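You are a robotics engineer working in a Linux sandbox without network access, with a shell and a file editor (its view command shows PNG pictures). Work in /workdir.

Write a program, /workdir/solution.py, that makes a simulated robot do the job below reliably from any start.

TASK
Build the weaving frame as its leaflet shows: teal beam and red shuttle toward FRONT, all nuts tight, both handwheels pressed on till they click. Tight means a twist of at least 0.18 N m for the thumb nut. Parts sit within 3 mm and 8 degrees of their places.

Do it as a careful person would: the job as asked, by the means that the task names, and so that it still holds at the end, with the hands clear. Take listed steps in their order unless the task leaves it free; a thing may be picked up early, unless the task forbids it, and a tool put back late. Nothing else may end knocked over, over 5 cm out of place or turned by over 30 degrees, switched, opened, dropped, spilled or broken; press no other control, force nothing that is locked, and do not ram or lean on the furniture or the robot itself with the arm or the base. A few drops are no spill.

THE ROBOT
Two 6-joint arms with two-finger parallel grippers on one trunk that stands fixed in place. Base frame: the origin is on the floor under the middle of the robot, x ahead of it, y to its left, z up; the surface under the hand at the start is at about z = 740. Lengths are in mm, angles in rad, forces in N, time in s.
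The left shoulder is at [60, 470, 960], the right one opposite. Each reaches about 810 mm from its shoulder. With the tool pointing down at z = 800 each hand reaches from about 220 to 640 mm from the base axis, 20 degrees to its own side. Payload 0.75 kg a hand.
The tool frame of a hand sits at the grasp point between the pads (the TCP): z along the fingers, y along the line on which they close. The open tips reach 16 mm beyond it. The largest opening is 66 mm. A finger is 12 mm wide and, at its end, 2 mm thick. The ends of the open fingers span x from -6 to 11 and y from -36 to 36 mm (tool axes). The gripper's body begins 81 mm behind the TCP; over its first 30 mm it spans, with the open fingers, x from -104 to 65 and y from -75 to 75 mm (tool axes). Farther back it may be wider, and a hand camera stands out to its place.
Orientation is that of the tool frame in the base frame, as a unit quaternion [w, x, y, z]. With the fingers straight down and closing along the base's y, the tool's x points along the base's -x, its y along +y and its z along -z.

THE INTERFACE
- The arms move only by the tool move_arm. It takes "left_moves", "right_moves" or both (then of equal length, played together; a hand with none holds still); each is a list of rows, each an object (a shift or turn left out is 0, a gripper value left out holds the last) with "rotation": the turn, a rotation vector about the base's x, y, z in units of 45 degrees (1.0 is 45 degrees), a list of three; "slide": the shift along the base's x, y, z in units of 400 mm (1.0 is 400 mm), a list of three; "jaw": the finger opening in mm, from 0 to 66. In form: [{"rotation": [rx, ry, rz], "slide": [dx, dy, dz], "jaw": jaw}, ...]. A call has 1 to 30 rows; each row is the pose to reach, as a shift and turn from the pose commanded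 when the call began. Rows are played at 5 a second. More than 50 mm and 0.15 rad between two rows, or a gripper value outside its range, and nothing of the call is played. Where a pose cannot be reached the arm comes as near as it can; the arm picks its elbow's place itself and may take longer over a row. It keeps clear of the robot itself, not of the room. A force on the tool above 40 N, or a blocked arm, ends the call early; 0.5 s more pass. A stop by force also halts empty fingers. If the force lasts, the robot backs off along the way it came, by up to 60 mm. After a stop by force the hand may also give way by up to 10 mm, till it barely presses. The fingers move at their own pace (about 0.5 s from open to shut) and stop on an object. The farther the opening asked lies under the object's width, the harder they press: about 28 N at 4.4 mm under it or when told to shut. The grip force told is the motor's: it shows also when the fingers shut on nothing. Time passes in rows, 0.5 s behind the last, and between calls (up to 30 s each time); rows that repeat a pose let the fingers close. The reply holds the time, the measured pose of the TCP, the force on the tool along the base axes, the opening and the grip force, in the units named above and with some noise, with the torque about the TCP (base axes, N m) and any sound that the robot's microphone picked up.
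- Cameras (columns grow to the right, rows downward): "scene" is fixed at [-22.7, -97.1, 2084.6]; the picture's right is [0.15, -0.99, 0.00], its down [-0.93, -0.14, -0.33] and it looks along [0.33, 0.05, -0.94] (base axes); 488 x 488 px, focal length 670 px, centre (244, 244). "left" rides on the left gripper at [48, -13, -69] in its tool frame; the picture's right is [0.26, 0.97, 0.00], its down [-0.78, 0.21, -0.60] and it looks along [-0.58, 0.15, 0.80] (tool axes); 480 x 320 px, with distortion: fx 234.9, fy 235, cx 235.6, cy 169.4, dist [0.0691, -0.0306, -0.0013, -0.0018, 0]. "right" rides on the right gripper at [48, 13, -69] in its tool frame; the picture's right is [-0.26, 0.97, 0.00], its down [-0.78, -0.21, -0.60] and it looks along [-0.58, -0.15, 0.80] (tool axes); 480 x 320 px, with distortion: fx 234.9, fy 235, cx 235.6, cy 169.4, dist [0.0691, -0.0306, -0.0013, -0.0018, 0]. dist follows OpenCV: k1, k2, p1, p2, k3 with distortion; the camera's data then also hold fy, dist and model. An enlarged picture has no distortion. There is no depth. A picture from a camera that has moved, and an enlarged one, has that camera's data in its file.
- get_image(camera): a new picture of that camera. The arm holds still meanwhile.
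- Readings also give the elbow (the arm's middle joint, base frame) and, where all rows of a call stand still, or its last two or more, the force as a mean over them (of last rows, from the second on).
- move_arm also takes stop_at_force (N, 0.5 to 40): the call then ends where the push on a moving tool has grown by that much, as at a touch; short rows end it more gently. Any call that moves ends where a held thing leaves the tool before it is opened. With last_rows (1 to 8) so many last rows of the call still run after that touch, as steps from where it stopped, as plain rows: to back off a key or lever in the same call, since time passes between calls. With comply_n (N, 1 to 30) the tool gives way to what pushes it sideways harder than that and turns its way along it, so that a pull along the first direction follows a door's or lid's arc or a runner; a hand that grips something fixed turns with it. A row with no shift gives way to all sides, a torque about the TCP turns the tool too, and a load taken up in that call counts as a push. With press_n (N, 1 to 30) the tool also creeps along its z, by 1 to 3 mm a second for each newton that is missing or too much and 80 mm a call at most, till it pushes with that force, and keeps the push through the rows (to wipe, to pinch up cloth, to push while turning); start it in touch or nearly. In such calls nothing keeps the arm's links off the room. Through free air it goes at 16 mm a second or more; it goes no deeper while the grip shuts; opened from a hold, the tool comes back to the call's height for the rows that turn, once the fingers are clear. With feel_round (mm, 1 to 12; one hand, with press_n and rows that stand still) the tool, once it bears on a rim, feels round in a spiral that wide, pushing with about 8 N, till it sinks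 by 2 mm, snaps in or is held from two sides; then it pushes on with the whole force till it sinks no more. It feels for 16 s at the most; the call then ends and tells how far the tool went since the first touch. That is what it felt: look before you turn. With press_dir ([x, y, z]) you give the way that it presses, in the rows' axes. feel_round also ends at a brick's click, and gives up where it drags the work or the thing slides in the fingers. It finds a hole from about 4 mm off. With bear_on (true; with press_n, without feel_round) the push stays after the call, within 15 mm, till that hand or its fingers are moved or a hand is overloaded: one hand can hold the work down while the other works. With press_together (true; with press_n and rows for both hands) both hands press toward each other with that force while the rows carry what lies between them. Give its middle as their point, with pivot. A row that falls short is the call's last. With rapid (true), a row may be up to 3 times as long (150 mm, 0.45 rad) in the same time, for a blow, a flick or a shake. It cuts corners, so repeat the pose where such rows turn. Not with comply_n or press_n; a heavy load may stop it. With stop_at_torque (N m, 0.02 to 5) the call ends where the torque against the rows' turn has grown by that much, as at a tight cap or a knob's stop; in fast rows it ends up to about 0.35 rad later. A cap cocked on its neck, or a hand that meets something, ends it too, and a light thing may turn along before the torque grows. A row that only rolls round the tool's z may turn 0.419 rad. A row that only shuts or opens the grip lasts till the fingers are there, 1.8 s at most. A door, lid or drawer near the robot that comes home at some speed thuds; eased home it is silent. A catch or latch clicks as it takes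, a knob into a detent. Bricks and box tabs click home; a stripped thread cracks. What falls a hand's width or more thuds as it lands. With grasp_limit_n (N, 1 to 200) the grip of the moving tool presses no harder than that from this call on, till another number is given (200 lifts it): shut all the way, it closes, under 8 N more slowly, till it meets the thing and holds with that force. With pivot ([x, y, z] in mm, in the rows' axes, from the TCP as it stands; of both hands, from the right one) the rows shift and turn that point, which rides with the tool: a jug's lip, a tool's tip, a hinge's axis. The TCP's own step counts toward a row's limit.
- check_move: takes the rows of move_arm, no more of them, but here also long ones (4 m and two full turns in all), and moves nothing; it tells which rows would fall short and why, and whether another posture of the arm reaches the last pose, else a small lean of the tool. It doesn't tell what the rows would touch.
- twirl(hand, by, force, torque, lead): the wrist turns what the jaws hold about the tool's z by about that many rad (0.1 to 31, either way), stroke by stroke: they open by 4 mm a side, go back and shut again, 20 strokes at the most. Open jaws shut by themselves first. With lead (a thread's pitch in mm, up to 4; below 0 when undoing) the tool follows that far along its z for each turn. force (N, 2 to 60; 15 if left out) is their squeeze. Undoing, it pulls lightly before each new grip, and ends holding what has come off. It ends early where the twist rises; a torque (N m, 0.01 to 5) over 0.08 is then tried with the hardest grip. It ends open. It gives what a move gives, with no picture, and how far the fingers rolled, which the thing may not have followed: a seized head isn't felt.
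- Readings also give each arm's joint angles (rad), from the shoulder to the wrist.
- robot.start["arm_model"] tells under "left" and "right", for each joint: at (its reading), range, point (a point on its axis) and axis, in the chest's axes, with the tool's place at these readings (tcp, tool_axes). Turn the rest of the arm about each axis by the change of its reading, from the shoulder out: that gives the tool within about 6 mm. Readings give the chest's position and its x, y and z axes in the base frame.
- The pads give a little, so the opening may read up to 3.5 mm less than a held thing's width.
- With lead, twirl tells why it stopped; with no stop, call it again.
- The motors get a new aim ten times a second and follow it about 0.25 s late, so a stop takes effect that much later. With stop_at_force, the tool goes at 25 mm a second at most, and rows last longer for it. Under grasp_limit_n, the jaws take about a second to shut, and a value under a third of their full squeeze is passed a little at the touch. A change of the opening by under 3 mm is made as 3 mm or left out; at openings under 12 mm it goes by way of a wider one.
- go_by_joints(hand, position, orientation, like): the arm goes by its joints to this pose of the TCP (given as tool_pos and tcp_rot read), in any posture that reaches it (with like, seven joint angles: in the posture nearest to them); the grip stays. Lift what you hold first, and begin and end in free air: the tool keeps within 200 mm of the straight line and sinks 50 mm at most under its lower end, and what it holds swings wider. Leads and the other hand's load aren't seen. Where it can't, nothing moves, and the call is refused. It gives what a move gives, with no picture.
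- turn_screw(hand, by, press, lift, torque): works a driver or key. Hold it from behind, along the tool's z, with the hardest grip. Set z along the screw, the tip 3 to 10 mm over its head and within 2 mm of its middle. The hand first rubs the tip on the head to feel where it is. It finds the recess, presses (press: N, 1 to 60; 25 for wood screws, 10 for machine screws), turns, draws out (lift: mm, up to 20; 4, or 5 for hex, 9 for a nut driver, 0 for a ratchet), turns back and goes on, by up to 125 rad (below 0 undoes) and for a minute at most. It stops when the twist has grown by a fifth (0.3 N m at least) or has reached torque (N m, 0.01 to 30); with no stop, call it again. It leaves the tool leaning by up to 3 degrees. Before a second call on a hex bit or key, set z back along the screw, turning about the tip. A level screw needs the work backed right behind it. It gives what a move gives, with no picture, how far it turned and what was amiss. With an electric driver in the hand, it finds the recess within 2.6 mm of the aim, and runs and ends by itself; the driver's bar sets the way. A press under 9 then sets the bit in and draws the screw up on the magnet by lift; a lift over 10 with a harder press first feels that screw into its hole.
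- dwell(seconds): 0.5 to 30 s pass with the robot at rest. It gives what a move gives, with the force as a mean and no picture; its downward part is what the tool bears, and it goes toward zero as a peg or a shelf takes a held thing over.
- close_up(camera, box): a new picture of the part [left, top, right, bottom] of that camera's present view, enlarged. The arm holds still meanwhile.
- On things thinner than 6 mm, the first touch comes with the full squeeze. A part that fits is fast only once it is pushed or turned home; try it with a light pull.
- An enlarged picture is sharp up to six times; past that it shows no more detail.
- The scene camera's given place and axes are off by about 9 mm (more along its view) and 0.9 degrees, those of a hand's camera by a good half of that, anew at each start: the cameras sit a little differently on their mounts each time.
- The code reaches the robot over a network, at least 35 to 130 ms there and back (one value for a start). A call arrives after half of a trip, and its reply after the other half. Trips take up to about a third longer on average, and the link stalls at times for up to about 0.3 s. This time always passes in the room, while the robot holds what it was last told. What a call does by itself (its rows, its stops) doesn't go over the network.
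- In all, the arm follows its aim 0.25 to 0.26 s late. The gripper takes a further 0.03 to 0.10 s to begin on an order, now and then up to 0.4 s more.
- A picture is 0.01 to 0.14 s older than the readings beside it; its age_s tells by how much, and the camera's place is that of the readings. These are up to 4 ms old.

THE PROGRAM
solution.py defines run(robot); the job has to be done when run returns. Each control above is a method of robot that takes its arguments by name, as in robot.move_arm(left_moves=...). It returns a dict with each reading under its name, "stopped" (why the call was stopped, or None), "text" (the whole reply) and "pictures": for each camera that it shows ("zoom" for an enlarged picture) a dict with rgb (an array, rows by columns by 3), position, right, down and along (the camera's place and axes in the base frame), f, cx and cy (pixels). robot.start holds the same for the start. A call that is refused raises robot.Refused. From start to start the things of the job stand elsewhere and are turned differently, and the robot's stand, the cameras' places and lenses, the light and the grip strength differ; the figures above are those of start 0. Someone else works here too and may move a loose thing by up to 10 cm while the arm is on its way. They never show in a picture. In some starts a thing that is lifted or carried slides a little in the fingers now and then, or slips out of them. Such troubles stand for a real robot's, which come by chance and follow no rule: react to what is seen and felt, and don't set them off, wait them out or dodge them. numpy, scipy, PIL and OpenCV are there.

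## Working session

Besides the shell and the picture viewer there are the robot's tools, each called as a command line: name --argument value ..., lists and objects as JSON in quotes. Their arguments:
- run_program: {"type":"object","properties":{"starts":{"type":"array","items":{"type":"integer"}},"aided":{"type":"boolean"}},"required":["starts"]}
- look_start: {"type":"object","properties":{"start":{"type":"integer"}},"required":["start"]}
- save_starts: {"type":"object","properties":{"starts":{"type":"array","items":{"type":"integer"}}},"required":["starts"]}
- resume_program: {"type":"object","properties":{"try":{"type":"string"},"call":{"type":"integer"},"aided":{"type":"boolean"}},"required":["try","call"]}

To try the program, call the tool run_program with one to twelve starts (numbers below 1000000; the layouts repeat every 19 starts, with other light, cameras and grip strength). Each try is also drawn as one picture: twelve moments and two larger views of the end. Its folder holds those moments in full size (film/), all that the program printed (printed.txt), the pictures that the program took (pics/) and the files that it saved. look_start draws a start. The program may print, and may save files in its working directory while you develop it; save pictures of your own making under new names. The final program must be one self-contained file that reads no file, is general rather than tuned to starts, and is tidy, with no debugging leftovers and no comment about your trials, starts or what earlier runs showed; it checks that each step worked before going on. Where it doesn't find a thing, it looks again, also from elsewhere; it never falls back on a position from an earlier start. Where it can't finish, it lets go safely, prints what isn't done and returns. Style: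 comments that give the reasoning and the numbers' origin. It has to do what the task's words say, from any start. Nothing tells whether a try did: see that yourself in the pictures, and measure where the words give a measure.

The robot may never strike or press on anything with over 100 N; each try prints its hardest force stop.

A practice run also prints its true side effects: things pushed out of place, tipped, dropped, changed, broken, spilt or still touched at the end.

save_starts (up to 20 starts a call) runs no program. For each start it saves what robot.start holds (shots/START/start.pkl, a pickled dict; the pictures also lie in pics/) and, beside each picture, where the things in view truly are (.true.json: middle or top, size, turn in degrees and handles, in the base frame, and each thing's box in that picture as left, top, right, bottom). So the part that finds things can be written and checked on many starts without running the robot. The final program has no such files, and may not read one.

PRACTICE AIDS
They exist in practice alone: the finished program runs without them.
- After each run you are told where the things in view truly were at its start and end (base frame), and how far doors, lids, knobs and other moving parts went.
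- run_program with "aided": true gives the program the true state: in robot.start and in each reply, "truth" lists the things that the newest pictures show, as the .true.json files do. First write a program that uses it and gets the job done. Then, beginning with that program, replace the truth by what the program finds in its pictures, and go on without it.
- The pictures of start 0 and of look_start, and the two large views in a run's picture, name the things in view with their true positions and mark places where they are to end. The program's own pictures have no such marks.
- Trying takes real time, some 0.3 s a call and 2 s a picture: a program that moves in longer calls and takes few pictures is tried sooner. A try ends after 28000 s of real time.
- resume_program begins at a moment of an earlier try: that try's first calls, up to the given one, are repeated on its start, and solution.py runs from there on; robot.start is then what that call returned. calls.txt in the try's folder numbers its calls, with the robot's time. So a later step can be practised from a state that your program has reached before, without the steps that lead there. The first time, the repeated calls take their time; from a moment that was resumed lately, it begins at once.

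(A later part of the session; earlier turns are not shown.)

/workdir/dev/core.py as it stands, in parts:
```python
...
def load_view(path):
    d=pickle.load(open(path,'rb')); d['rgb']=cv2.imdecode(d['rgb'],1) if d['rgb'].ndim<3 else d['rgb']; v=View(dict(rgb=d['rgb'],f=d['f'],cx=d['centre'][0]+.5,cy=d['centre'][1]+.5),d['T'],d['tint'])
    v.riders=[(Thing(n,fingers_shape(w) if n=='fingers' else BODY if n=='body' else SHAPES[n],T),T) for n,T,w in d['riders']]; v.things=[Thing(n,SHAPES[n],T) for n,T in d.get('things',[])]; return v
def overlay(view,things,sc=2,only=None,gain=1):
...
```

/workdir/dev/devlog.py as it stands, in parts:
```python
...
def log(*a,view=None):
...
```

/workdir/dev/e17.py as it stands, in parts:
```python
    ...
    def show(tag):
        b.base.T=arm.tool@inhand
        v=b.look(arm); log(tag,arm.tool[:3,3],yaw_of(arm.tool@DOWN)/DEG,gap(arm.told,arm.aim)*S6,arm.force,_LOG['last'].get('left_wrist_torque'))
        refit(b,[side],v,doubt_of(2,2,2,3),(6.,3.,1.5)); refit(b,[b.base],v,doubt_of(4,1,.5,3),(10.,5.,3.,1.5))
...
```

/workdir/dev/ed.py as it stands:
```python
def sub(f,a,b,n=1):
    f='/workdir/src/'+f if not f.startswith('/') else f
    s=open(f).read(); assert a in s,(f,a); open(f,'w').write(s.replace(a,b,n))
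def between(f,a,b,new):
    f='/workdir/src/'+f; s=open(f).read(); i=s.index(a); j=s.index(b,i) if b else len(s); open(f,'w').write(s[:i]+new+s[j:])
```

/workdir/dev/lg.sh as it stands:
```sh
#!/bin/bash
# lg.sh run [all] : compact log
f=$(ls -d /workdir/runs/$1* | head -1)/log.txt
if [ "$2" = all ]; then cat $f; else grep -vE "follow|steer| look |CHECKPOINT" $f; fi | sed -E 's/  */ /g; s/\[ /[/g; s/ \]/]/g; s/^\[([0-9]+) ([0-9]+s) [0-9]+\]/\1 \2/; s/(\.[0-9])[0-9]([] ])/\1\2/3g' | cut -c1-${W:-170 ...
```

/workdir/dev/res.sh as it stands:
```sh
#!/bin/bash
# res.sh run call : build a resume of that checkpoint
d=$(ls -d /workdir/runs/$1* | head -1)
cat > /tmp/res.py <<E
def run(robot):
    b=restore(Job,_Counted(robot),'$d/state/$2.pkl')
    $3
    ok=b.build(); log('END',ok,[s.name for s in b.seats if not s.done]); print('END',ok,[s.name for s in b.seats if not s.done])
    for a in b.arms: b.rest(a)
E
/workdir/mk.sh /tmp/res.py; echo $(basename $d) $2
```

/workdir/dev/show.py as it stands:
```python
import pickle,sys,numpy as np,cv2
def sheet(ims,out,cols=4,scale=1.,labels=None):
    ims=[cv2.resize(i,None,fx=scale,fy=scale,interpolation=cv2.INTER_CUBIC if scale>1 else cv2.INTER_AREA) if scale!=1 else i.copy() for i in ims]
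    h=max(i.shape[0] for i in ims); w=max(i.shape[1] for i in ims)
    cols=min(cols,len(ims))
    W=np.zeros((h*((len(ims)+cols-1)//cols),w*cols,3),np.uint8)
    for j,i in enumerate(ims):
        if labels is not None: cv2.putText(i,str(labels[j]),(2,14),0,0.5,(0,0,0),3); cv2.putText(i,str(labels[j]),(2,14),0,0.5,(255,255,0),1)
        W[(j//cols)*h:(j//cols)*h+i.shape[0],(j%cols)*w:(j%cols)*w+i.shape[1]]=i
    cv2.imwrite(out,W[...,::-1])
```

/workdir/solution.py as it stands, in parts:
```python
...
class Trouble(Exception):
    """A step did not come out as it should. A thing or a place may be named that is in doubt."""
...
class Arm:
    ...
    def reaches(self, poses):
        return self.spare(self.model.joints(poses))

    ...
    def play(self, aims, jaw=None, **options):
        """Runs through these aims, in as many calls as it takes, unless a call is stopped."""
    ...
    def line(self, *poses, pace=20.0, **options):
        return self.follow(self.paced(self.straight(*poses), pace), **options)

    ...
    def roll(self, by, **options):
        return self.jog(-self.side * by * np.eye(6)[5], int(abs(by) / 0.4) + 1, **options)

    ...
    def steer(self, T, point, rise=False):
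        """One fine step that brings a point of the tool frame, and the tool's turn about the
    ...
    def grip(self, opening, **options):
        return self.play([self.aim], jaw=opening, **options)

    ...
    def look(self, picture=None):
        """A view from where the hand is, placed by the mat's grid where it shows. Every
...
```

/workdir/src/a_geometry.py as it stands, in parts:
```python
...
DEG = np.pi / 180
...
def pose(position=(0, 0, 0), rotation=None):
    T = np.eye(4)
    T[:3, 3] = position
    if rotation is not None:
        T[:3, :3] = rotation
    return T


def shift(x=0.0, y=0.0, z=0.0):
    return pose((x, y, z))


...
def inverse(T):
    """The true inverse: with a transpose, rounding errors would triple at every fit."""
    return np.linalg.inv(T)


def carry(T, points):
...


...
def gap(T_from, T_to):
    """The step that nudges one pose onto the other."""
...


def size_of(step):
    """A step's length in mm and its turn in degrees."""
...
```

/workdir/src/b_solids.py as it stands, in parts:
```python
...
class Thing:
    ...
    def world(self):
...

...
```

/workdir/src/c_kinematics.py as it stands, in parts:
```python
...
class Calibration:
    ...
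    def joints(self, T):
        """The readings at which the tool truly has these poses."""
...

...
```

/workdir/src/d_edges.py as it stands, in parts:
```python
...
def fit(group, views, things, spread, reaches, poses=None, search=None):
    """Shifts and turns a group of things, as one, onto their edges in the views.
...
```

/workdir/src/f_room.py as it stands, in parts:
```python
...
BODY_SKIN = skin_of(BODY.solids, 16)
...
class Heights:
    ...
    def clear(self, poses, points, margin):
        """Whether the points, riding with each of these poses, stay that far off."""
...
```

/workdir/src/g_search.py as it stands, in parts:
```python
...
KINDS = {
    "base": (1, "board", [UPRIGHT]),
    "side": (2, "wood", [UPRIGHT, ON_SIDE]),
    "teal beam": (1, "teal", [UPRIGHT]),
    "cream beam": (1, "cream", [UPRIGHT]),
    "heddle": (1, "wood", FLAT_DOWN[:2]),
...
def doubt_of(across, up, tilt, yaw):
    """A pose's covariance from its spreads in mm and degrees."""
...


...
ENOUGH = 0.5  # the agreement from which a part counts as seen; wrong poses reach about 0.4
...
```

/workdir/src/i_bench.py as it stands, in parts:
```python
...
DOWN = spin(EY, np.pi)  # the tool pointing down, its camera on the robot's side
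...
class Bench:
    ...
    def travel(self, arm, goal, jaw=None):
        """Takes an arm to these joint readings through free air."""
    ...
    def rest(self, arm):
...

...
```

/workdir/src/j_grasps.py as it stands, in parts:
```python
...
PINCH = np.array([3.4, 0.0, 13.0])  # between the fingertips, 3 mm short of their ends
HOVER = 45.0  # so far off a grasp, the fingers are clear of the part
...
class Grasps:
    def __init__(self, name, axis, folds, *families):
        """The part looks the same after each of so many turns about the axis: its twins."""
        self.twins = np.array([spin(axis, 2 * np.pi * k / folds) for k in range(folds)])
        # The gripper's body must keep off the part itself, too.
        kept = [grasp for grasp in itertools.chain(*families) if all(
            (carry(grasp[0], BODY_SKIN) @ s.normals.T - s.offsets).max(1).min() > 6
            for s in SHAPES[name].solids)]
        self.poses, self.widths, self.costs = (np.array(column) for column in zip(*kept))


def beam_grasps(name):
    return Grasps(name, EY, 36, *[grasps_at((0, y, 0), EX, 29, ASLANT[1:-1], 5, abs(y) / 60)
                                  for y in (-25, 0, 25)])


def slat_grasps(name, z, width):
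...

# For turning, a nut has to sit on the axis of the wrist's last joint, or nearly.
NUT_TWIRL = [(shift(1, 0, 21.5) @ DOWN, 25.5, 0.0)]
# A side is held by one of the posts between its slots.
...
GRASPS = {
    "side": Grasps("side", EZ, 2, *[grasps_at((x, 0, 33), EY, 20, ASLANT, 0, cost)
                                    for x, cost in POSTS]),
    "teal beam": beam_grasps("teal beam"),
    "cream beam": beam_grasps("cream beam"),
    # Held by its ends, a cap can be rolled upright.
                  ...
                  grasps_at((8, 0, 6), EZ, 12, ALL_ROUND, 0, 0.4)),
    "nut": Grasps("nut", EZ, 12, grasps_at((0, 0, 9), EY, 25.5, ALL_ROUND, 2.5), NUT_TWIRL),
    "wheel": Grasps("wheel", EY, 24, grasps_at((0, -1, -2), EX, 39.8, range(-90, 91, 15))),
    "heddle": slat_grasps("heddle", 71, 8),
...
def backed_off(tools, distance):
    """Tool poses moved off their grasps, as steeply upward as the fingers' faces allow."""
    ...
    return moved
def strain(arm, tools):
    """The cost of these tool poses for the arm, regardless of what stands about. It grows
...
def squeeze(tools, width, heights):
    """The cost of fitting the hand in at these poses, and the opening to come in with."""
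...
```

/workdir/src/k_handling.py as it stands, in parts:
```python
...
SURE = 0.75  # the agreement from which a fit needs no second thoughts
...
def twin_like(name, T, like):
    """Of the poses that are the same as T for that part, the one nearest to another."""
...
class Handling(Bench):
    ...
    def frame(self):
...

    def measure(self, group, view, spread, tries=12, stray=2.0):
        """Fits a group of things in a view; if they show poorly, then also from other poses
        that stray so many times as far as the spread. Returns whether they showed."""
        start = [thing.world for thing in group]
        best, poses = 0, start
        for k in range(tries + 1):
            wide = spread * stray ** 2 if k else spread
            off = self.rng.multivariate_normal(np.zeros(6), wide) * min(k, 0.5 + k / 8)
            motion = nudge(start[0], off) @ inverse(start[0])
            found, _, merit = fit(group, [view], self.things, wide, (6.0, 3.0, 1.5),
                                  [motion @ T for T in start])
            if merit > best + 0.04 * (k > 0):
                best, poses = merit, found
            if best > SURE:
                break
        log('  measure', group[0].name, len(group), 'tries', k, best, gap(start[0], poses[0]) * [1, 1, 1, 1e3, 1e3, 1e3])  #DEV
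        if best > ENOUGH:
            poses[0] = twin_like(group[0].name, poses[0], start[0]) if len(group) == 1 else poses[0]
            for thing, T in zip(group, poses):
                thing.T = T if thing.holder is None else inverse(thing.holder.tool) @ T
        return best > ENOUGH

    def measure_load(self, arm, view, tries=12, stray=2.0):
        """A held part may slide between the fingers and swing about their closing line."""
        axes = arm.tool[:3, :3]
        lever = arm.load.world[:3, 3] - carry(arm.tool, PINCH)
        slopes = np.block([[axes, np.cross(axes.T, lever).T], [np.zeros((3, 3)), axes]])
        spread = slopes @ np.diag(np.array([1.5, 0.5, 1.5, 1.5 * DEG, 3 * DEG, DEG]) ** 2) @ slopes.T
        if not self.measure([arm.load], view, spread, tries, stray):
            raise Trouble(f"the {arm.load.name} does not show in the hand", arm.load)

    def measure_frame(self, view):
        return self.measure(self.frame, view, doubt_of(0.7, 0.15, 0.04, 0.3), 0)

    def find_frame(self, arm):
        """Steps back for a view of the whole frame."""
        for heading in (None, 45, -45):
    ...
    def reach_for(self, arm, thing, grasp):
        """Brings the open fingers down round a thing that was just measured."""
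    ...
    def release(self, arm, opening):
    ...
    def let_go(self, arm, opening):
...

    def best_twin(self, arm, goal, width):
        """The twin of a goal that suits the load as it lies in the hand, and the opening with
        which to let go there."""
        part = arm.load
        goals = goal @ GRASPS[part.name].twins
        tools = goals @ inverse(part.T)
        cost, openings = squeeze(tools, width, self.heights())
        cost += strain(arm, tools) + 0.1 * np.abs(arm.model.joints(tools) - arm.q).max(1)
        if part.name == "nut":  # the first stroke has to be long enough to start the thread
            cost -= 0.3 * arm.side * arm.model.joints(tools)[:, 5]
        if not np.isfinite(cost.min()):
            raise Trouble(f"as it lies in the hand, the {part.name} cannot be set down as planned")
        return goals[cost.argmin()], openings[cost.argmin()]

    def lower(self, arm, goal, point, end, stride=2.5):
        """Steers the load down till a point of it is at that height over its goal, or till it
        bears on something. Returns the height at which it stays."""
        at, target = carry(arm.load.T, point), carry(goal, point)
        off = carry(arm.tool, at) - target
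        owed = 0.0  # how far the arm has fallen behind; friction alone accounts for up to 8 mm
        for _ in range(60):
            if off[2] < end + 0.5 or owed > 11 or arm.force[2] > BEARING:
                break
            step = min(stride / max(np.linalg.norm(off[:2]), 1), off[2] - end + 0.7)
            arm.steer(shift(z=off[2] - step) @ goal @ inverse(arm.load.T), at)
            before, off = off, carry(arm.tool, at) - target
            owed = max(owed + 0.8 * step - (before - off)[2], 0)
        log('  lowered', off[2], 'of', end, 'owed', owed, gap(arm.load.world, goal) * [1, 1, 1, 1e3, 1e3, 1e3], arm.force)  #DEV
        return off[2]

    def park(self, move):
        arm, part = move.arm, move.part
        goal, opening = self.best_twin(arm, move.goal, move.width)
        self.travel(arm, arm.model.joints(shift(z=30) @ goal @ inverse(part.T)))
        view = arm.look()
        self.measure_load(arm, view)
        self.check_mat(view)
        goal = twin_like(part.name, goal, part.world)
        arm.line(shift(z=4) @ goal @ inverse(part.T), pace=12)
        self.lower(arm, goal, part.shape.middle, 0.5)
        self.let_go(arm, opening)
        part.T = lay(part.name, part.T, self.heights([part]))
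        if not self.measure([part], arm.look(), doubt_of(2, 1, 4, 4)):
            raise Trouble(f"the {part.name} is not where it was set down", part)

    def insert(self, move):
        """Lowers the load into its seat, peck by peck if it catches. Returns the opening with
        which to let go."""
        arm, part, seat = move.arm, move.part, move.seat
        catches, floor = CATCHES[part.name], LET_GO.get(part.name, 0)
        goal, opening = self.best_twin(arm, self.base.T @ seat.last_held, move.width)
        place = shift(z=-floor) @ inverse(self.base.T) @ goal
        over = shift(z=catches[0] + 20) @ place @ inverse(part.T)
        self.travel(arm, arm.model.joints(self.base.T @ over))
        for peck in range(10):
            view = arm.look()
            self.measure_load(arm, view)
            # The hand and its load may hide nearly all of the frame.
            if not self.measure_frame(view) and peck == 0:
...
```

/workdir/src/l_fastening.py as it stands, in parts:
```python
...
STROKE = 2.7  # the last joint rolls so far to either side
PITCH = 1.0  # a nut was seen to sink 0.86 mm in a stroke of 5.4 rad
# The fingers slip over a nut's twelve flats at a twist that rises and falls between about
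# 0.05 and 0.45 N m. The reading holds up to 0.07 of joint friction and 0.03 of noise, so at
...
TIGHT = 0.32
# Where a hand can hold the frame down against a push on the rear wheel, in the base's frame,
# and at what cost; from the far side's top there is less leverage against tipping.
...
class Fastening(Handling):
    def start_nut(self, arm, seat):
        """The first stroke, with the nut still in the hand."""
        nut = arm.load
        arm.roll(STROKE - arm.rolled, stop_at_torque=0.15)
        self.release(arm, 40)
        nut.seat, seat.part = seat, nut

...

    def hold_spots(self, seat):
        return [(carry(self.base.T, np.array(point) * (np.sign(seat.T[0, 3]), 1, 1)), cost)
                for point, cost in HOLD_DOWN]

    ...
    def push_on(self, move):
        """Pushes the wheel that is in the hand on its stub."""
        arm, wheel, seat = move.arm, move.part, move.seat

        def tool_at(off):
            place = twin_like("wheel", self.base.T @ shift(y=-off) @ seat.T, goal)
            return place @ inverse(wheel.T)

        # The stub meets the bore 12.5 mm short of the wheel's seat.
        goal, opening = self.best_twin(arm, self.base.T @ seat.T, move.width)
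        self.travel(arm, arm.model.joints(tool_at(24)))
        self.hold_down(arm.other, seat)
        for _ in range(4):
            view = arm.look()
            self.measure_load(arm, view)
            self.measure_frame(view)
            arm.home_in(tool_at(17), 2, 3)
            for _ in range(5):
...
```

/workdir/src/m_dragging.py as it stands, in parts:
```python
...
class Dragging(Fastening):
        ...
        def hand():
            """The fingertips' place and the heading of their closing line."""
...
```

View /workdir/pics/a.png

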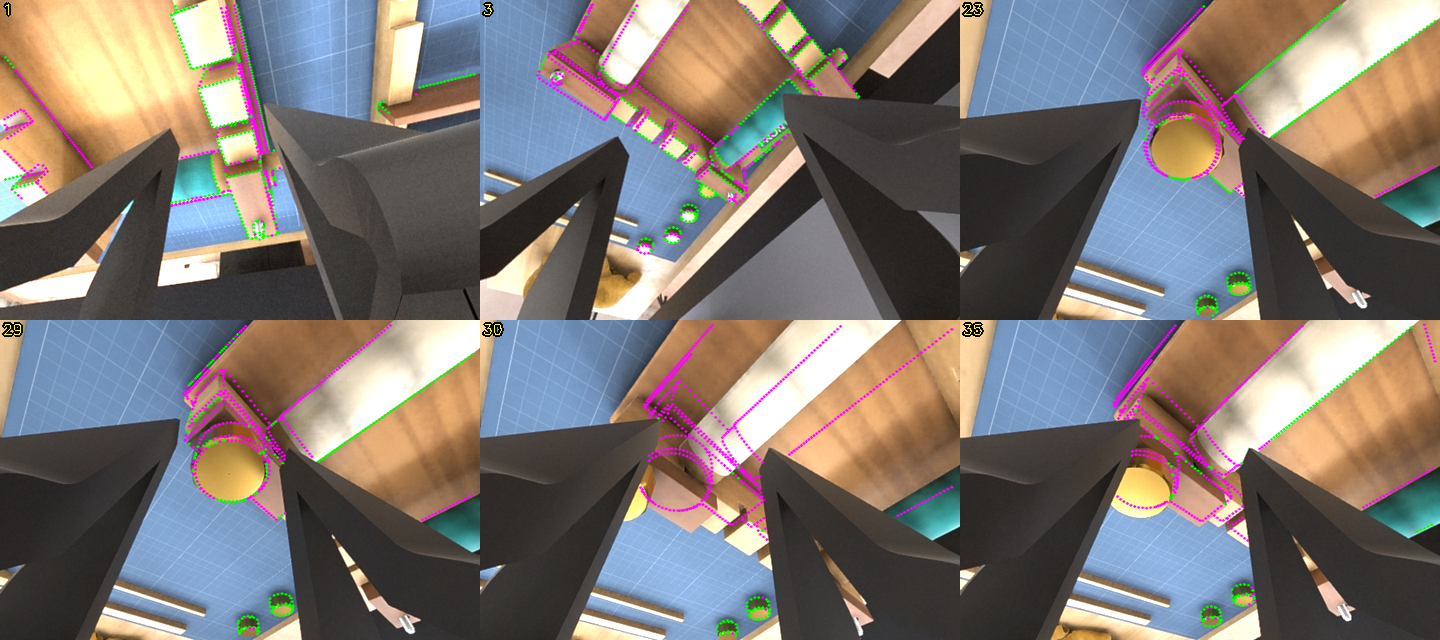

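```bash
cd /workdir/dev; cat > t44.py <<'EOF'
from core import *
run=glob.glob('/workdir/runs/'+sys.argv[1]+'*')[0]; ims=[]
for n in sys.argv[2:]:
    v=load_view(f'{run}/views/{int(n):03d}.pkl'); base=[t for t in v.things if t.name=='base'][0]
    fr=[base]+[t for t in v.things if t.name not in('mat','table','base') and (np.abs(carry(inverse(base.T),t.middle)[:2])<(115,95)).all()]
    for sp in (doubt_of(.7,.15,.04,.3),doubt_of(2,2,1,1)):
        P,_,m=fit(fr,[v],v.things,sp,(6.,3.,1.5)); print(n,round(m,2),(gap(base.T,P[0])*[1,1,1,1e3,1e3,1e3]).round(1))
    for t,T in zip(fr,P): t.T=T
    for t in fr:
        P,_,m=fit([t],[v],v.things,doubt_of(1,1,.5,.5),(3.,3.,1.5)); 
        if m>.3: print('   ',t.name,carry(inverse(base.T),t.T[:3,3]).round(),round(m,2),(base.T[:3,:3].T@(carry(P[0],t.shape.middle)-t.middle)).round(1))
    ims.append(overlay(v,v.things,sc=1.5,gain=1.2,only=list(KINDS)))
sheet(ims,'/workdir/pics/a.png',cols=2,labels=sys.argv[2:])
EOF
python t44.py 037 1 3 29 31
```

```text
1 0.57 [ 0.3  0.1  0.  -0.4 -0.1  0.8]
1 0.61 [ 1.   0.   1.3 -2.1 -8.9  2.7]
    base [ 0. -0.  0.] 0.69 [ 0.2  0.  -0.3]
    side [  0. -71.  16.] 0.52 [-0.2  0.2 -0.7]
    side [-0. 70. 16.] 0.58 [ 0.5  0.5 -0.1]
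    teal beam [-66.  -0.  45.] 0.87 [-0.7 -0.3  1.4]
    cap [-95. -71.  61.] 0.82 [-0.8  0.1 -0.5]
3 0.71 [  1.1  -0.4   0.1  -0.   -0.1 -14.4]
3 0.75 [  1.3  -1.    0.9 -12.7   4.8 -13.5]
    base [0. 0. 0.] 1.05 [-0.1 -0.3 -0.4]
    side [  0. -71.  16.] 0.72 [-0.   0.4  0.2]
    side [-0. 70. 16.] 0.77 [ 0.5  0.4 -0.4]
    teal beam [-66.  -0.  45.] 0.92 [-0.3 -1.1 -0.2]
    cream beam [65. -0. 47.] 0.86 [ 0.8 -0.3  0.3]
    cap [-95.  69.  60.] 0.69 [-0.2 -0.6 -0.4]
    cap [96. 70. 64.] 0.74 [-1.2 -0.9 -1.5]
    cap [-95. -71.  61.] 0.57 [-0.2 -0.3  0.1]
29 0.6 [ 0.6  0.5 -0.1 -0.1  0.2  0.7]
29 0.64 [ 0.3  0.4  1.   5.3 10.6  4.1]
    base [ 0. -0.  0.] 0.38 [0.3 0.7 0.2]
    teal beam [-66.  -0.  45.] 0.8 [-0.  0.  0.]
    cream beam [65. -0. 47.] 0.93 [-0.1  1.8 -0.1]
    nut [93. 71. 73.] 0.73 [-0.  -0.2  0.2]
    cap [96. 70. 64.] 0.55 [-0.3  0.5 -0.2]
31 -0.17 [ 0.2 -0.1 -0.   0.   0.  -0.4]
31 -0.15 [0.9 0.3 0.  4.9 3.8 7.2]
```

View /workdir/pics/a.png

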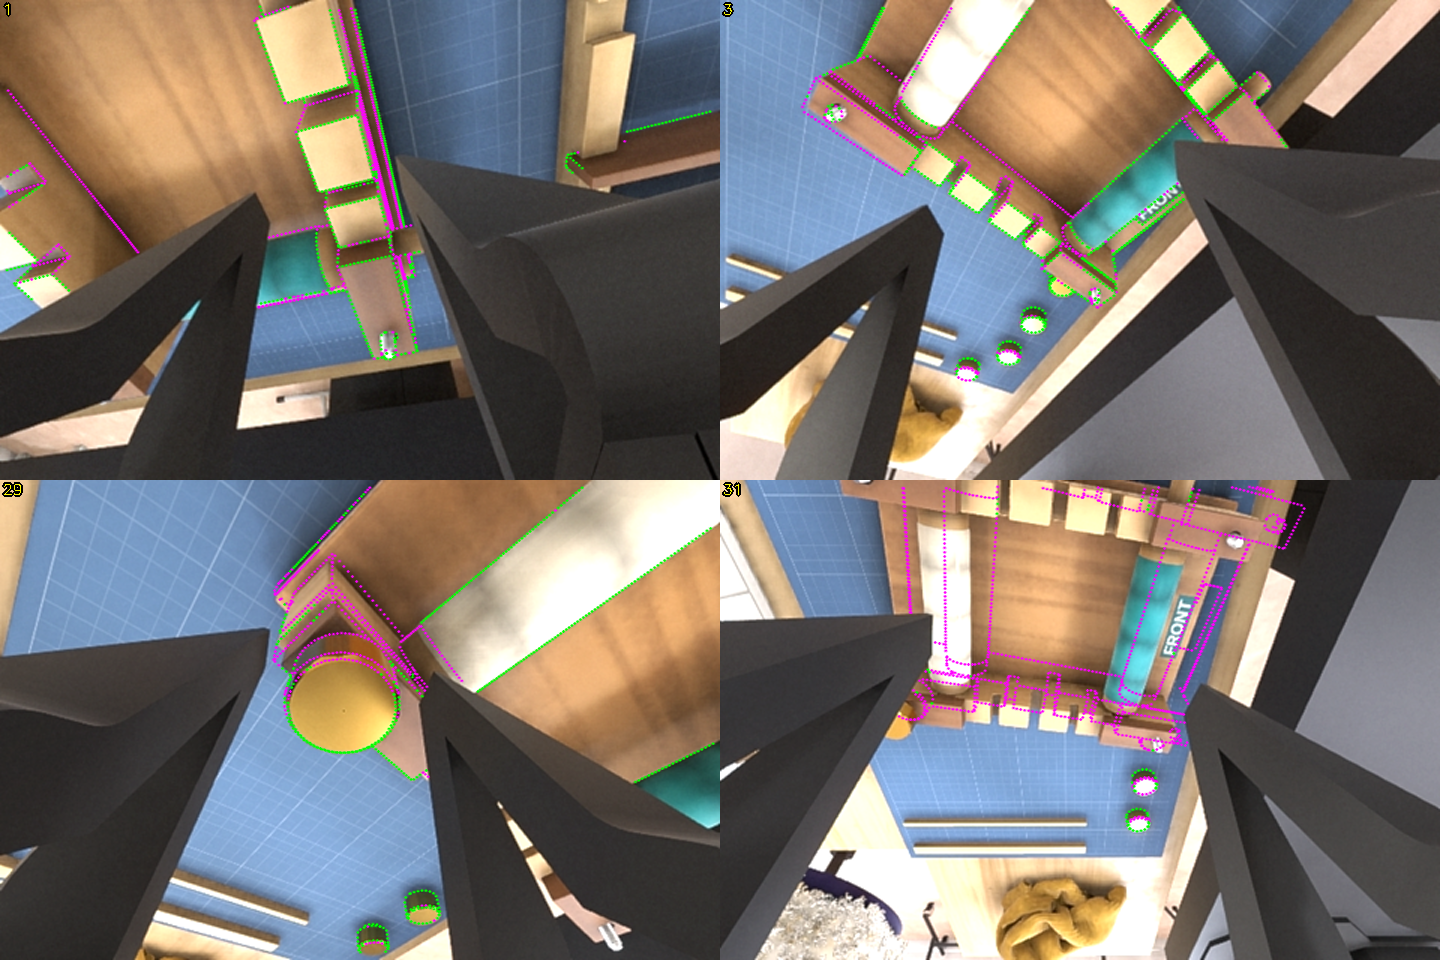

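```bash
cd /workdir/dev; python - <<'EOF'
from ed import *
sub('j_grasps.py','''# For turning, a nut has to sit on the axis of the wrist's last joint, or nearly.
NUT_TWIRL = [(shift(1, 0, 21.5) @ DOWN, 25.5, 0.0)]''','''# For turning, a nut lies along the wrist's last joint, in the middle of the pads: near their
# edge it is squeezed out as the twist grows.
NUT_TWIRL = shift(3, 0, 21.5) @ DOWN''')
sub('j_grasps.py','ALL_ROUND, 2.5), NUT_TWIRL),','ALL_ROUND, 2.5),\n                  [(NUT_TWIRL, 25.5, 0.0)]),')
between('l_fastening.py','# The fingers slip over','# Where a hand can hold','''# N m beyond the joints' friction: a third over the 0.18 asked for. The fingers slip over the
# nut's flats at about 0.45, which bounds the twist.
TIGHT = 0.24
''')
between('l_fastening.py','    def start_nut','    def hold_spots','''    def stroke(self, arm):
        """Turns the nut that is between the fingers. Returns whether the twist ended it."""
        at = inverse(NUT_TWIRL)[:3, 3]
        aims, start = [], arm.q
        for angle in np.linspace(0, STROKE - arm.rolled, int((STROKE - arm.rolled) / 0.14) + 2)[1:]:
            # The nut is 3 mm off the last joint's axis; the wrist leans to make up for that.
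            q = start - arm.side * angle * np.eye(6)[5]
            tools = arm.model.tool(np.r_[[start, q], q + 1e-5 * np.eye(6)[3:5]])
            spots = (tools @ pose(at))[:, :2, 3]
            q[3:5] += np.linalg.solve((spots[2:] - spots[1]).T / 1e-5, spots[0] - spots[1])
            aims.append(arm.aim + q - start)
        return "torque" in (arm.play(aims, stop_at_torque=TIGHT)["stopped"] or "")

    def start_nut(self, arm, seat):
        """The first stroke, with the nut still in the hand."""
        nut = arm.load
        self.stroke(arm)
        self.release(arm, 40)
        nut.seat, seat.part = seat, nut

    def tighten(self, seat):
        """Runs a nut down its stud, stroke by stroke, and tightens it."""
        nut = seat.part
        tools = nut.T @ GRASPS["nut"].twins @ NUT_TWIRL
        arm = min(self.arms, key=lambda arm: np.linalg.norm(arm.tool[:3, 3] - tools[0, :3, 3])
                  + 1e3 * (arm.reaches(tools).max() < 0))
        if np.linalg.norm(arm.tool[:3, 3] - tools[0, :3, 3]) > 12:
            tool = tools[strain(arm, tools).argmin()]
            self.rest(arm.other)
            self.travel(arm, arm.model.joints(backed_off(tool, HOVER)), 40)
            self.measure_frame(arm.look())
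            self.reach_for(arm, nut, inverse(nut.T) @ tool)
        for _ in range(16):
            arm.roll(-STROKE - arm.rolled)
            height = self.nut_height(arm, seat)
            goal = twin_like("nut", nut.T, arm.tool @ inverse(NUT_TWIRL)) @ NUT_TWIRL
            for _ in range(5):
                miss = carry(goal, PINCH) - carry(arm.tool, PINCH)
                if np.linalg.norm(miss * (1, 1, 0.5)) < 1:
                    break
                arm.steer(goal, PINCH, rise=miss[2] > 2)
            arm.grip(0)
            if abs(arm.opening - 25) > 3:
                raise Trouble(f"the fingers shut to {arm.opening} mm on the nut", nut)
            tight = self.stroke(arm)
            log('  stroke', height, arm.rolled, tight, arm.torque[2], arm.force, arm.opening)  #DEV
            arm.grip(40)
            nut.T = shift(z=-np.clip(height, 0, PITCH * STROKE / np.pi)) @ nut.T
            if tight and self.nut_height(arm, seat) < 1.5:
                nut.T, seat.done = self.base.T @ seat.T, True
                return self.let_go(arm, 40)
        raise Trouble("a nut does not come tight", nut)

    def nut_height(self, arm, seat):
        """Measures how far a nut stands above its seat."""
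        view, nut = arm.look(), seat.part
        self.measure_frame(view)
        shows = self.measure([nut], view, doubt_of(1, 1.5, 0.3, 0.3), 4)
        off = (inverse(self.base.T @ seat.T) @ nut.T)[:3, 3]
        if not shows or np.linalg.norm(off[:2]) > 5:
            raise Trouble("a nut is not on its stud", nut)
        nut.T = pose(nut.T[:3, 3])
        return off[2]

''')
sub('k_handling.py','''    def measure(self, group, view, spread, tries=12, stray=2.0):''','''    def measure(self, group, view, spread, tries=12, stray=2.0, enough=ENOUGH):''')
sub('k_handling.py','''        if best > ENOUGH:
            poses[0]''','''        if best > enough:
            poses[0]''')
sub('k_handling.py','        return best > ENOUGH\n','        return best > enough\n')
sub('k_handling.py','''        return self.measure(self.frame, view, doubt_of(0.7, 0.15, 0.04, 0.3), 0)''','''        """From close by, many of the frame's edges are wood on wood and do not show."""
        return self.measure(self.frame, view, doubt_of(0.7, 0.15, 0.04, 0.3), 0, enough=0.4)''')
sub('k_handling.py','''            if best > SURE:
''','''            if best > SURE - 0.02 * k:
''')
EOF
cd ..; ls runs/037_start8/state; dev/res.sh 037_start8 395
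```

```text
297.pkl
328.pkl
346.pkl
363.pkl
395.pkl
421.pkl
502.pkl
510.pkl
596.pkl
604.pkl
650.pkl
658.pkl
701.pkl
709.pkl
729.pkl
759.pkl
821.pkl
855.pkl
913.pkl
037_start8 395
```

resume_program --try "037_start8" --call 395

```text
start 8: the program ran to its end; ended at 1004 s after 292 calls; force stops 0; side effects: sl nut0 is still touched; picture: runs/038_start8/film.png
truly, at the start (base frame, mm): frame base middle [415.0, 20.0, 790.0], turned -90.0 degrees; frame side middle [420.0, 175.0, 771.0], turned -91.0 degrees; frame side middle [420.0, 237.0, 771.0], turned -89.0 degrees; teal cloth beam middle [407.0, -232.0, 771.0], turned 0.0 degrees; cream warp beam middle [473.0, -232.0, 771.0], turned 0.0 degrees; bearing cap middle [320.0, 298.0, 760.0], turned -103.0 degrees; bearing cap middle [505.0, 404.0, 750.0], turned 76.0 degrees; bearing cap middle [397.0, 361.0, 760.0], turned 168.0 degrees; bearing cap middle [523.0, 290.0, 759.0], turned -51.0 degrees; heddle middle [528.0, -225.0, 796.0], turned -90.0 degrees; shed stick middle [352.0, -225.0, 773.0], turned -90.0 degrees; red stick shuttle middle [305.0, -225.0, 773.0], turned -90.0 degrees; handwheel middle [246.0, -130.0, 772.0], turned -161.0 degrees; handwheel middle [246.0, -200.0, 772.0], turned -161.0 degrees; thumb nut middle [255.0, 290.0, 757.0], turned -90.0 degrees; thumb nut middle [255.0, 228.0, 757.0], turned -90.0 degrees
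truly, at the end (base frame, mm): frame base middle [330.0, 28.0, 790.0], turned -101.0 degrees; frame side middle [315.0, -41.0, 787.0], turned -101.0 degrees; frame side middle [344.0, 97.0, 787.0], turned -101.0 degrees; teal cloth beam middle [264.0, 34.0, 796.0], turned -14.0 degrees; cream warp beam middle [393.0, 9.0, 796.0], turned -19.0 degrees; bearing cap middle [237.0, -25.0, 813.0], turned 79.0 degrees; bearing cap middle [394.0, -56.0, 813.0], turned -102.0 degrees; bearing cap middle [266.0, 111.0, 813.0], turned 77.0 degrees; bearing cap middle [422.0, 80.0, 813.0], turned -101.0 degrees; heddle middle [528.0, -225.0, 796.0], turned -90.0 degrees; shed stick middle [352.0, -225.0, 773.0], turned -90.0 degrees; red stick shuttle middle [305.0, -225.0, 773.0], turned -90.0 degrees; handwheel middle [246.0, -130.0, 772.0], turned -161.0 degrees; handwheel middle [246.0, -200.0, 772.0], turned -161.0 degrees; thumb nut middle [190.0, 358.0, 1028.0], turned -90.0 degrees; thumb nut middle [437.0, 78.0, 830.0], turned 8.0 degrees
as it lies in the hand, the nut cannot be set down as planned
as it lies in the hand, the nut cannot be set down as planned
as it lies in the hand, the nut cannot be set down as planned
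as it lies in the hand, the nut cannot be set down as planned
as it lies in the hand, the nut cannot be set down as planned
END False ['nut', 'wheel', 'wheel', 'heddle', 'shuttle', 'shed stick']
```

```bash
cd /workdir; W=130 dev/lg.sh 038 | grep -E "stroke|TROUBLE|>>|MOVE|PLAN|SEATED|pushed|poked|holding|dragged|END" | head -90
```

```text
395 0s MOVE nut left 2.42 to [-95. 70.] lean [0. 0. -1.]
427 549s stroke 4.01 2.69 False 0.0 [1.4 -1.4 0.1] 24.5
436 566s stroke 3.46 2.68 False 0.0 [-0.4 1.4 1.] 24.5
443 582s stroke 2.57 2.69 False 0.1 [-1.2 0.2 0.9] 24.8
450 598s stroke 1.71 2.69 False 0.0 [1.1 0.1 5.3] 24.8
458 614s stroke 0.93 2.69 False 0.0 [-1.3 0.8 0.6] 24.8
465 630s stroke 0.1 2.68 False 0.07 [-0.5 -1.1 0.4] 24.8
471 640s >> 'stopped in row 13 (left hand): the torque grew by the amount asked; the commanded pose is now the measured one' stopp
471 640s stroke -0.52 -1.04 True -0.2 [0.0 0.8 2.] 24.8
475 644s MOVE nut left 2.68 to [95. 70.] lean [0. 0. -1.]
506 694s stroke 4.88 2.69 False 0.0 [2.2 -2.2 1.9] 24.8
517 713s stroke 3.68 2.69 False 0.0 [2.2 -1.5 -0.1] 24.8
524 729s stroke 2.67 2.68 False 0.0 [-0.0 -0.0 -4.5] 24.8
535 750s stroke 1.88 2.69 False 0.0 [1.1 -1.4 -3.5] 24.8
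543 767s stroke 1.13 2.68 False 0.1 [-0.2 0.3 6.1] 24.8
552 785s stroke 0.44 2.69 False 0.0 [-0.1 -0.9 0.2] 24.8
561 797s >> 'stopped in row 8 (left hand): the torque grew by the amount asked; the commanded pose is now the measured one' stoppe
561 797s stroke -0.23 -1.68 True -0.1 [1.1 -0.9 0.2] 24.8
565 800s MOVE nut left 2.91 to [-95. -70.] lean [0. 0. -1.]
599 857s stroke 3.67 2.69 False 0.1 [-1.3 1. 0.5] 24.8
608 874s stroke 3.86 2.69 False 0.0 [1.3 -1.8 -2.1] 24.8
619 894s stroke 3.0 2.69 False 0.09 [-0.5 3.1 1.8] 25.2
630 913s stroke 2.54 2.69 False 0.1 [0.0 -0.5 0.6] 25.2
641 932s stroke 1.55 2.69 False 0.0 [0.2 -1.4 1.8] 25.2
649 949s stroke 0.73 2.69 False 0.0 [-1.0 0.6 1.0] 25.2
656 960s >> 'stopped in row 16 (left hand): the torque grew by the amount asked; the commanded pose is now the measured one' stopp
656 960s stroke -0.05 -0.61 True -0.1 [-0.3 0.6 0.7] 24.8
660 964s MOVE nut left 4.48 to [-61.67 11.5 16.2] lean [0.2 0. -0.9]
669 976s TROUBLE as it lies in the hand, the nut cannot be set down as planned
674 986s MOVE nut left 4.89 to [-60.92 10.9 16.4] lean [0.2 0. -0.9]
674 986s TROUBLE as it lies in the hand, the nut cannot be set down as planned
678 990s MOVE nut left 5.38 to [-53.84 -3.7 16.5] lean [0.2 0. -0.9]
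678 990s TROUBLE as it lies in the hand, the nut cannot be set down as planned
682 994s MOVE nut left 5.89 to [-39.35 -10.6 16.5] lean [0.2 0. -0.9]
682 994s TROUBLE as it lies in the hand, the nut cannot be set down as planned
686 999s MOVE nut left 6.38 to [-58.65 2.0 16.6] lean [0.2 0. -0.9]
686 999s TROUBLE as it lies in the hand, the nut cannot be set down as planned
686 999s END False ['nut', 'wheel', 'wheel', 'heddle', 'shuttle', 'shed stick']
```

```bash
cd /workdir/dev; python - <<'EOF'
from ed import *
between('k_handling.py','    def best_twin','    def lower','''    def best_twin(self, arm, goal):
        """The twin of a goal that suits the load as it lies in the hand, and the opening with
        which to let go there."""
        part, grasps = arm.load, GRASPS[arm.load.name]
        goals, heights = goal @ grasps.twins, self.heights()
        tools = goals @ inverse(part.T)
        # The plan's margins are there to take up what the load lies off its intended grasp.
        for judged in (tools, goals @ grasps.poses[part.grasp]):
            cost, openings = squeeze(judged, grasps.widths[part.grasp], heights)
            cost += strain(arm, judged) + 0.1 * np.abs(arm.model.joints(tools) - arm.q).max(1)
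            cost[(arm.reaches(tools) < -0.03) | ~heights.clear(tools, BODY_SKIN, 0.8)] = np.inf
            if part.name == "nut":  # the first stroke has to be long enough to start the thread
                cost -= 0.3 * arm.side * arm.model.joints(tools)[:, 5]
            if np.isfinite(cost.min()):
                return goals[cost.argmin()], openings[cost.argmin()]
        raise Trouble(f"as it lies in the hand, the {part.name} cannot be set down as planned")

''')
sub('k_handling.py','self.best_twin(arm, move.goal, move.width)','self.best_twin(arm, move.goal)')
sub('k_handling.py','seat.last_held, move.width)','seat.last_held)')
sub('l_fastening.py','seat.T, move.width)','seat.T)')
between('k_handling.py','    def measure_load','    def measure_frame','''    def measure_load(self, arm, view, tries=12, stray=2.0):
        """A held part may slide between the fingers and swing about their closing line."""
        part, axes = arm.load, arm.tool[:3, :3]
        lever = part.world[:3, 3] - carry(arm.tool, PINCH)
        slopes = np.block([[axes, np.cross(axes.T, lever).T], [np.zeros((3, 3)), axes]])
        # A nut's tilt hardly shows, and its weight has no lever to swing it.
        swings = np.array([0.5, 0.7, 1.0] if part.name == "nut" else [1.5, 3.0, 1.0]) * DEG
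        spread = slopes @ np.diag(np.r_[1.5, 0.5, 1.5, swings] ** 2) @ slopes.T
        if not self.measure([part], view, spread, tries, stray):
            raise Trouble(f"the {part.name} does not show in the hand", part)
        part.grasp, twin = GRASPS[part.name].nearest(inverse(part.T), part.grasp)
        part.T = part.T @ twin

''')
sub('j_grasps.py','''(np.array(column) for column in zip(*kept))
''','''(np.array(column) for column in zip(*kept))

    def nearest(self, tool, number):
        """The number and twin of the grasp that comes nearest to a tool pose in the part's
        frame. The present number stands unless another is clearly nearer."""
        steps = gap(self.twins @ self.poses[:, None] @ pose(PINCH), np.broadcast_to(
            tool @ pose(PINCH), (len(self.poses), len(self.twins), 4, 4)).reshape(-1, 4, 4))
''')
between('j_grasps.py','        steps = gap(self.twins @ self.poses','\n\ndef beam_grasps','''        pinches = (self.twins @ self.poses[:, None] @ pose(PINCH)).reshape(-1, 4, 4)
        off = np.linalg.norm(gap(pinches, tool @ pose(PINCH)) * (1, 1, 1, 60, 60, 60), axis=1)
        off = off.reshape(len(self.poses), -1)
        off[number] -= 4
        number, twin = np.unravel_index(off.argmin(), off.shape)
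        return number, self.twins[twin]
''')
sub('l_fastening.py','''        nut = arm.load
        self.stroke(arm)
''','''        nut = arm.load
        if arm.tool[2, 2] < -np.cos(4 * DEG):
            self.stroke(arm)
''')
sub('l_fastening.py','''            for _ in range(5):
                miss = carry(goal, PINCH)''','''            if size_of(gap(arm.tool, goal))[1] > 2.5:
                arm.line(shift(z=1.5) @ goal, pace=8)
            for _ in range(5):
                miss = carry(goal, PINCH)''')
EOF
cd ..; ls runs/038_start8/state | tr '\n' ' '; dev/res.sh 038_start8 669
```

```text
395.pkl 420.pkl 475.pkl 499.pkl 565.pkl 589.pkl 660.pkl 669.pkl 674.pkl 678.pkl 682.pkl 686.pkl 038_start8 669
```

resume_program --try "038_start8" --call 669

```text
start 8: the program crashed; ended at 1388 s after 229 calls; force stops 1, the hardest at 40 N; side effects: none; picture: runs/039_start8/film.png
truly, at the start (base frame, mm): frame base middle [415.0, 20.0, 790.0], turned -90.0 degrees; frame side middle [420.0, 175.0, 771.0], turned -91.0 degrees; frame side middle [420.0, 237.0, 771.0], turned -89.0 degrees; teal cloth beam middle [407.0, -232.0, 771.0], turned 0.0 degrees; cream warp beam middle [473.0, -232.0, 771.0], turned 0.0 degrees; bearing cap middle [320.0, 298.0, 760.0], turned -103.0 degrees; bearing cap middle [505.0, 404.0, 750.0], turned 76.0 degrees; bearing cap middle [397.0, 361.0, 760.0], turned 168.0 degrees; bearing cap middle [523.0, 290.0, 759.0], turned -51.0 degrees; heddle middle [528.0, -225.0, 796.0], turned -90.0 degrees; shed stick middle [352.0, -225.0, 773.0], turned -90.0 degrees; red stick shuttle middle [305.0, -225.0, 773.0], turned -90.0 degrees; handwheel middle [246.0, -130.0, 772.0], turned -161.0 degrees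; handwheel middle [246.0, -200.0, 772.0], turned -161.0 degrees; thumb nut middle [255.0, 290.0, 757.0], turned -90.0 degrees; thumb nut middle [255.0, 228.0, 757.0], turned -90.0 degrees
truly, at the end (base frame, mm): frame base middle [329.0, 24.0, 790.0], turned -104.0 degrees; frame side middle [312.0, -44.0, 787.0], turned -103.0 degrees; frame side middle [346.0, 92.0, 787.0], turned -104.0 degrees; teal cloth beam middle [264.0, 33.0, 796.0], turned -13.0 degrees; cream warp beam middle [392.0, 2.0, 796.0], turned 166.0 degrees; bearing cap middle [235.0, -25.0, 813.0], turned 77.0 degrees; bearing cap middle [390.0, -64.0, 813.0], turned -101.0 degrees; bearing cap middle [268.0, 110.0, 813.0], turned 75.0 degrees; heddle middle [529.0, -225.0, 796.0], turned -90.0 degrees; shed stick middle [353.0, -225.0, 773.0], turned -90.0 degrees; red stick shuttle middle [306.0, -225.0, 773.0], turned -90.0 degrees; handwheel middle [372.0, -79.0, 796.0], turned 164.0 degrees; handwheel middle [244.0, -48.0, 796.0], turned 166.0 degrees; thumb nut middle [405.0, -66.0, 830.0], turned -24.0 degrees; thumb nut middle [220.0, -21.0, 830.0], turned 12.0 degrees; thumb nut middle [253.0, 115.0, 830.0], turned 17.0 degrees
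no free way for the left arm
the wheel does not sit in its place
no free way for the left arm
no free way for the right arm
no free way for the right arm
END False ['heddle', 'shuttle', 'shed stick']
Traceback (most recent call last):
  File "solution.py", line 2881, in run
    for a in b.arms: b.rest(a)
                     ~~~~~~^^^
  File "solution.py", line 1546, in rest
    self.travel(arm, REST)
    ~~~~~~~~~~~^^^^^^^^^^^
  File "solution.py", line 1537, in travel
    raise Trouble(f"no free way for the {arm.name} arm")
<run_path>.Trouble: no free way for the left arm
```

```bash
cd /workdir; W=130 dev/lg.sh 039 | grep -E "stroke|TROUBLE|>>|MOVE|PLAN|SEATED|pushed|poked|holding|dragged|END|peck" | head -90
```

```text
669 0s MOVE nut left 4.38 to [-46.58 -5.1 16.2] lean [0.2 0. -0.9]
678 991s MOVE nut right 2.28 to [95. -70.] lean [0. 0. -1.]
692 1015s peck 0 height 27.93 False [0.77 -1.6 -27.9 -1.2 9.2 0.]
701 1023s peck 1 height 5.91 False [0.29 0.2 -5.9 9. -6.7 -0.0]
714 1052s stroke 5.05 2.68 False 0.0 [1.2 2.1 2.0] 24.5
725 1070s stroke 4.18 2.69 False 0.0 [2.7 2.8 0.4] 24.5
733 1087s stroke 3.42 2.68 False 0.0 [3.7 3. 4.4] 24.5
743 1106s stroke 2.63 2.69 False 0.0 [3.6 3.9 -1.5] 24.5
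751 1123s stroke 1.76 2.68 False 0.0 [-0.1 1.6 4.8] 24.5
760 1141s stroke 0.89 2.69 False 0.1 [1.8 3.0 -0.1] 24.5
770 1154s >> 'stopped in row 9 (right hand): the torque grew by the amount asked; the commanded pose is now the measured one' stop
770 1154s stroke 0.21 -1.63 True -0.2 [-1.9 -1.8 -0.7] 24.5
774 1158s MOVE wheel right 3.46 to [66. -89.] lean [0. 0.26 -0.9]
789 1188s holding [-6.14 9.56 24.1]
798 1212s >> None the right tool went since the first touch: [-1.8, 1.3, -2.0]
799 1212s pushed False [0.37 3.26 7.7] [7.6 -11.4 0.2]
808 1241s >> None the right tool went since the first touch: [0.2, 1.8, -0.4]
809 1241s pushed False [2.68 -13.05 -5.9] [-2.6 -10.6 -1.7]
817 1251s >> 'stopped in row 12 (right hand): it sank and bears again, or is held from two sides; the commanded pose is now the me
818 1251s pushed False [-0.39 -2.73 -0.9] [0.2 0.2 2.9]
823 1258s TROUBLE no free way for the left arm
837 1291s holding [-6.74 8.75 25.0]
843 1298s >> 'stopped in row 9 (right hand): the force on the tool passed its limit at 40 N (the readings are from after the stop)
843 1298s poked True [-1.31 -2.6 0.91]
844 1300s >> None stops so far: 1, the hardest at 40 N
845 1300s >> None stops so far: 1, the hardest at 40 N
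846 1302s >> None stops so far: 1, the hardest at 40 N
847 1304s >> None stops so far: 1, the hardest at 40 N
848 1305s >> None stops so far: 1, the hardest at 40 N
849 1305s SEATED? wheel True 2.78 [-0.71 -1.4 -1.9 -10.6 2.5 -3.6]
850 1310s >> None stops so far: 1, the hardest at 40 N
851 1314s >> None stops so far: 1, the hardest at 40 N
852 1314s SEATED? wheel True 5.34 [0.51 -0.9 -4.0 -77. 19.1 6.8]
853 1319s >> None stops so far: 1, the hardest at 40 N
854 1319s SEATED? wheel True 3.58 [-0.35 -2.4 -1.6 18.5 -4.7 12.3]
855 1323s >> None stops so far: 1, the hardest at 40 N
856 1323s SEATED? wheel True 2.7 [-0.78 -2.06 -0.3 13.4 -3.4 10.1]
856 1323s TROUBLE the wheel does not sit in its place
857 1324s >> None stops so far: 1, the hardest at 40 N
858 1326s >> None stops so far: 1, the hardest at 40 N
859 1329s >> None stops so far: 1, the hardest at 40 N
860 1333s >> None stops so far: 1, the hardest at 40 N
862 1337s >> None stops so far: 1, the hardest at 40 N
863 1340s >> None stops so far: 1, the hardest at 40 N
864 1340s MOVE wheel right 4.08 to [-66. -89.] lean [0. 0.26 -0.9]
865 1346s >> None stops so far: 1, the hardest at 40 N
867 1348s >> None stops so far: 1, the hardest at 40 N
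868 1349s >> None stops so far: 1, the hardest at 40 N
869 1350s >> None stops so far: 1, the hardest at 40 N
870 1350s >> None stops so far: 1, the hardest at 40 N
871 1352s >> None stops so far: 1, the hardest at 40 N
872 1353s >> None stops so far: 1, the hardest at 40 N
874 1356s >> None stops so far: 1, the hardest at 40 N
875 1357s >> None stops so far: 1, the hardest at 40 N
876 1361s >> None stops so far: 1, the hardest at 40 N
877 1363s >> None stops so far: 1, the hardest at 40 N
878 1366s >> None stops so far: 1, the hardest at 40 N
878 1366s holding [-5.23 10.25 26.1]
880 1367s >> None stops so far: 1, the hardest at 40 N
881 1368s >> None stops so far: 1, the hardest at 40 N
882 1368s >> None stops so far: 1, the hardest at 40 N
883 1369s >> None stops so far: 1, the hardest at 40 N
884 1370s >> None stops so far: 1, the hardest at 40 N
885 1371s >> None stops so far: 1, the hardest at 40 N
886 1374s >> 'stopped in row 12 (right hand): it sank and bears again, or is held from two sides; the commanded pose is now the me
887 1374s pushed True [0.04 -1.42 -0.9] [0.5 -0.8 1.2]
888 1375s >> None stops so far: 1, the hardest at 40 N
889 1377s >> None stops so far: 1, the hardest at 40 N
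890 1378s >> None stops so far: 1, the hardest at 40 N
891 1380s >> None stops so far: 1, the hardest at 40 N
892 1381s >> None stops so far: 1, the hardest at 40 N
893 1382s >> None stops so far: 1, the hardest at 40 N
894 1382s SEATED? wheel True 3.39 [-0.97 -1.3 -2.4 12.1 -2.9 -16.0]
894 1382s TROUBLE no free way for the left arm
895 1384s >> None stops so far: 1, the hardest at 40 N
896 1385s >> None stops so far: 1, the hardest at 40 N
896 1385s TROUBLE no free way for the right arm
897 1387s >> None stops so far: 1, the hardest at 40 N
898 1388s >> None stops so far: 1, the hardest at 40 N
898 1388s TROUBLE no free way for the right arm
898 1388s END False ['heddle', 'shuttle', 'shed stick']
```

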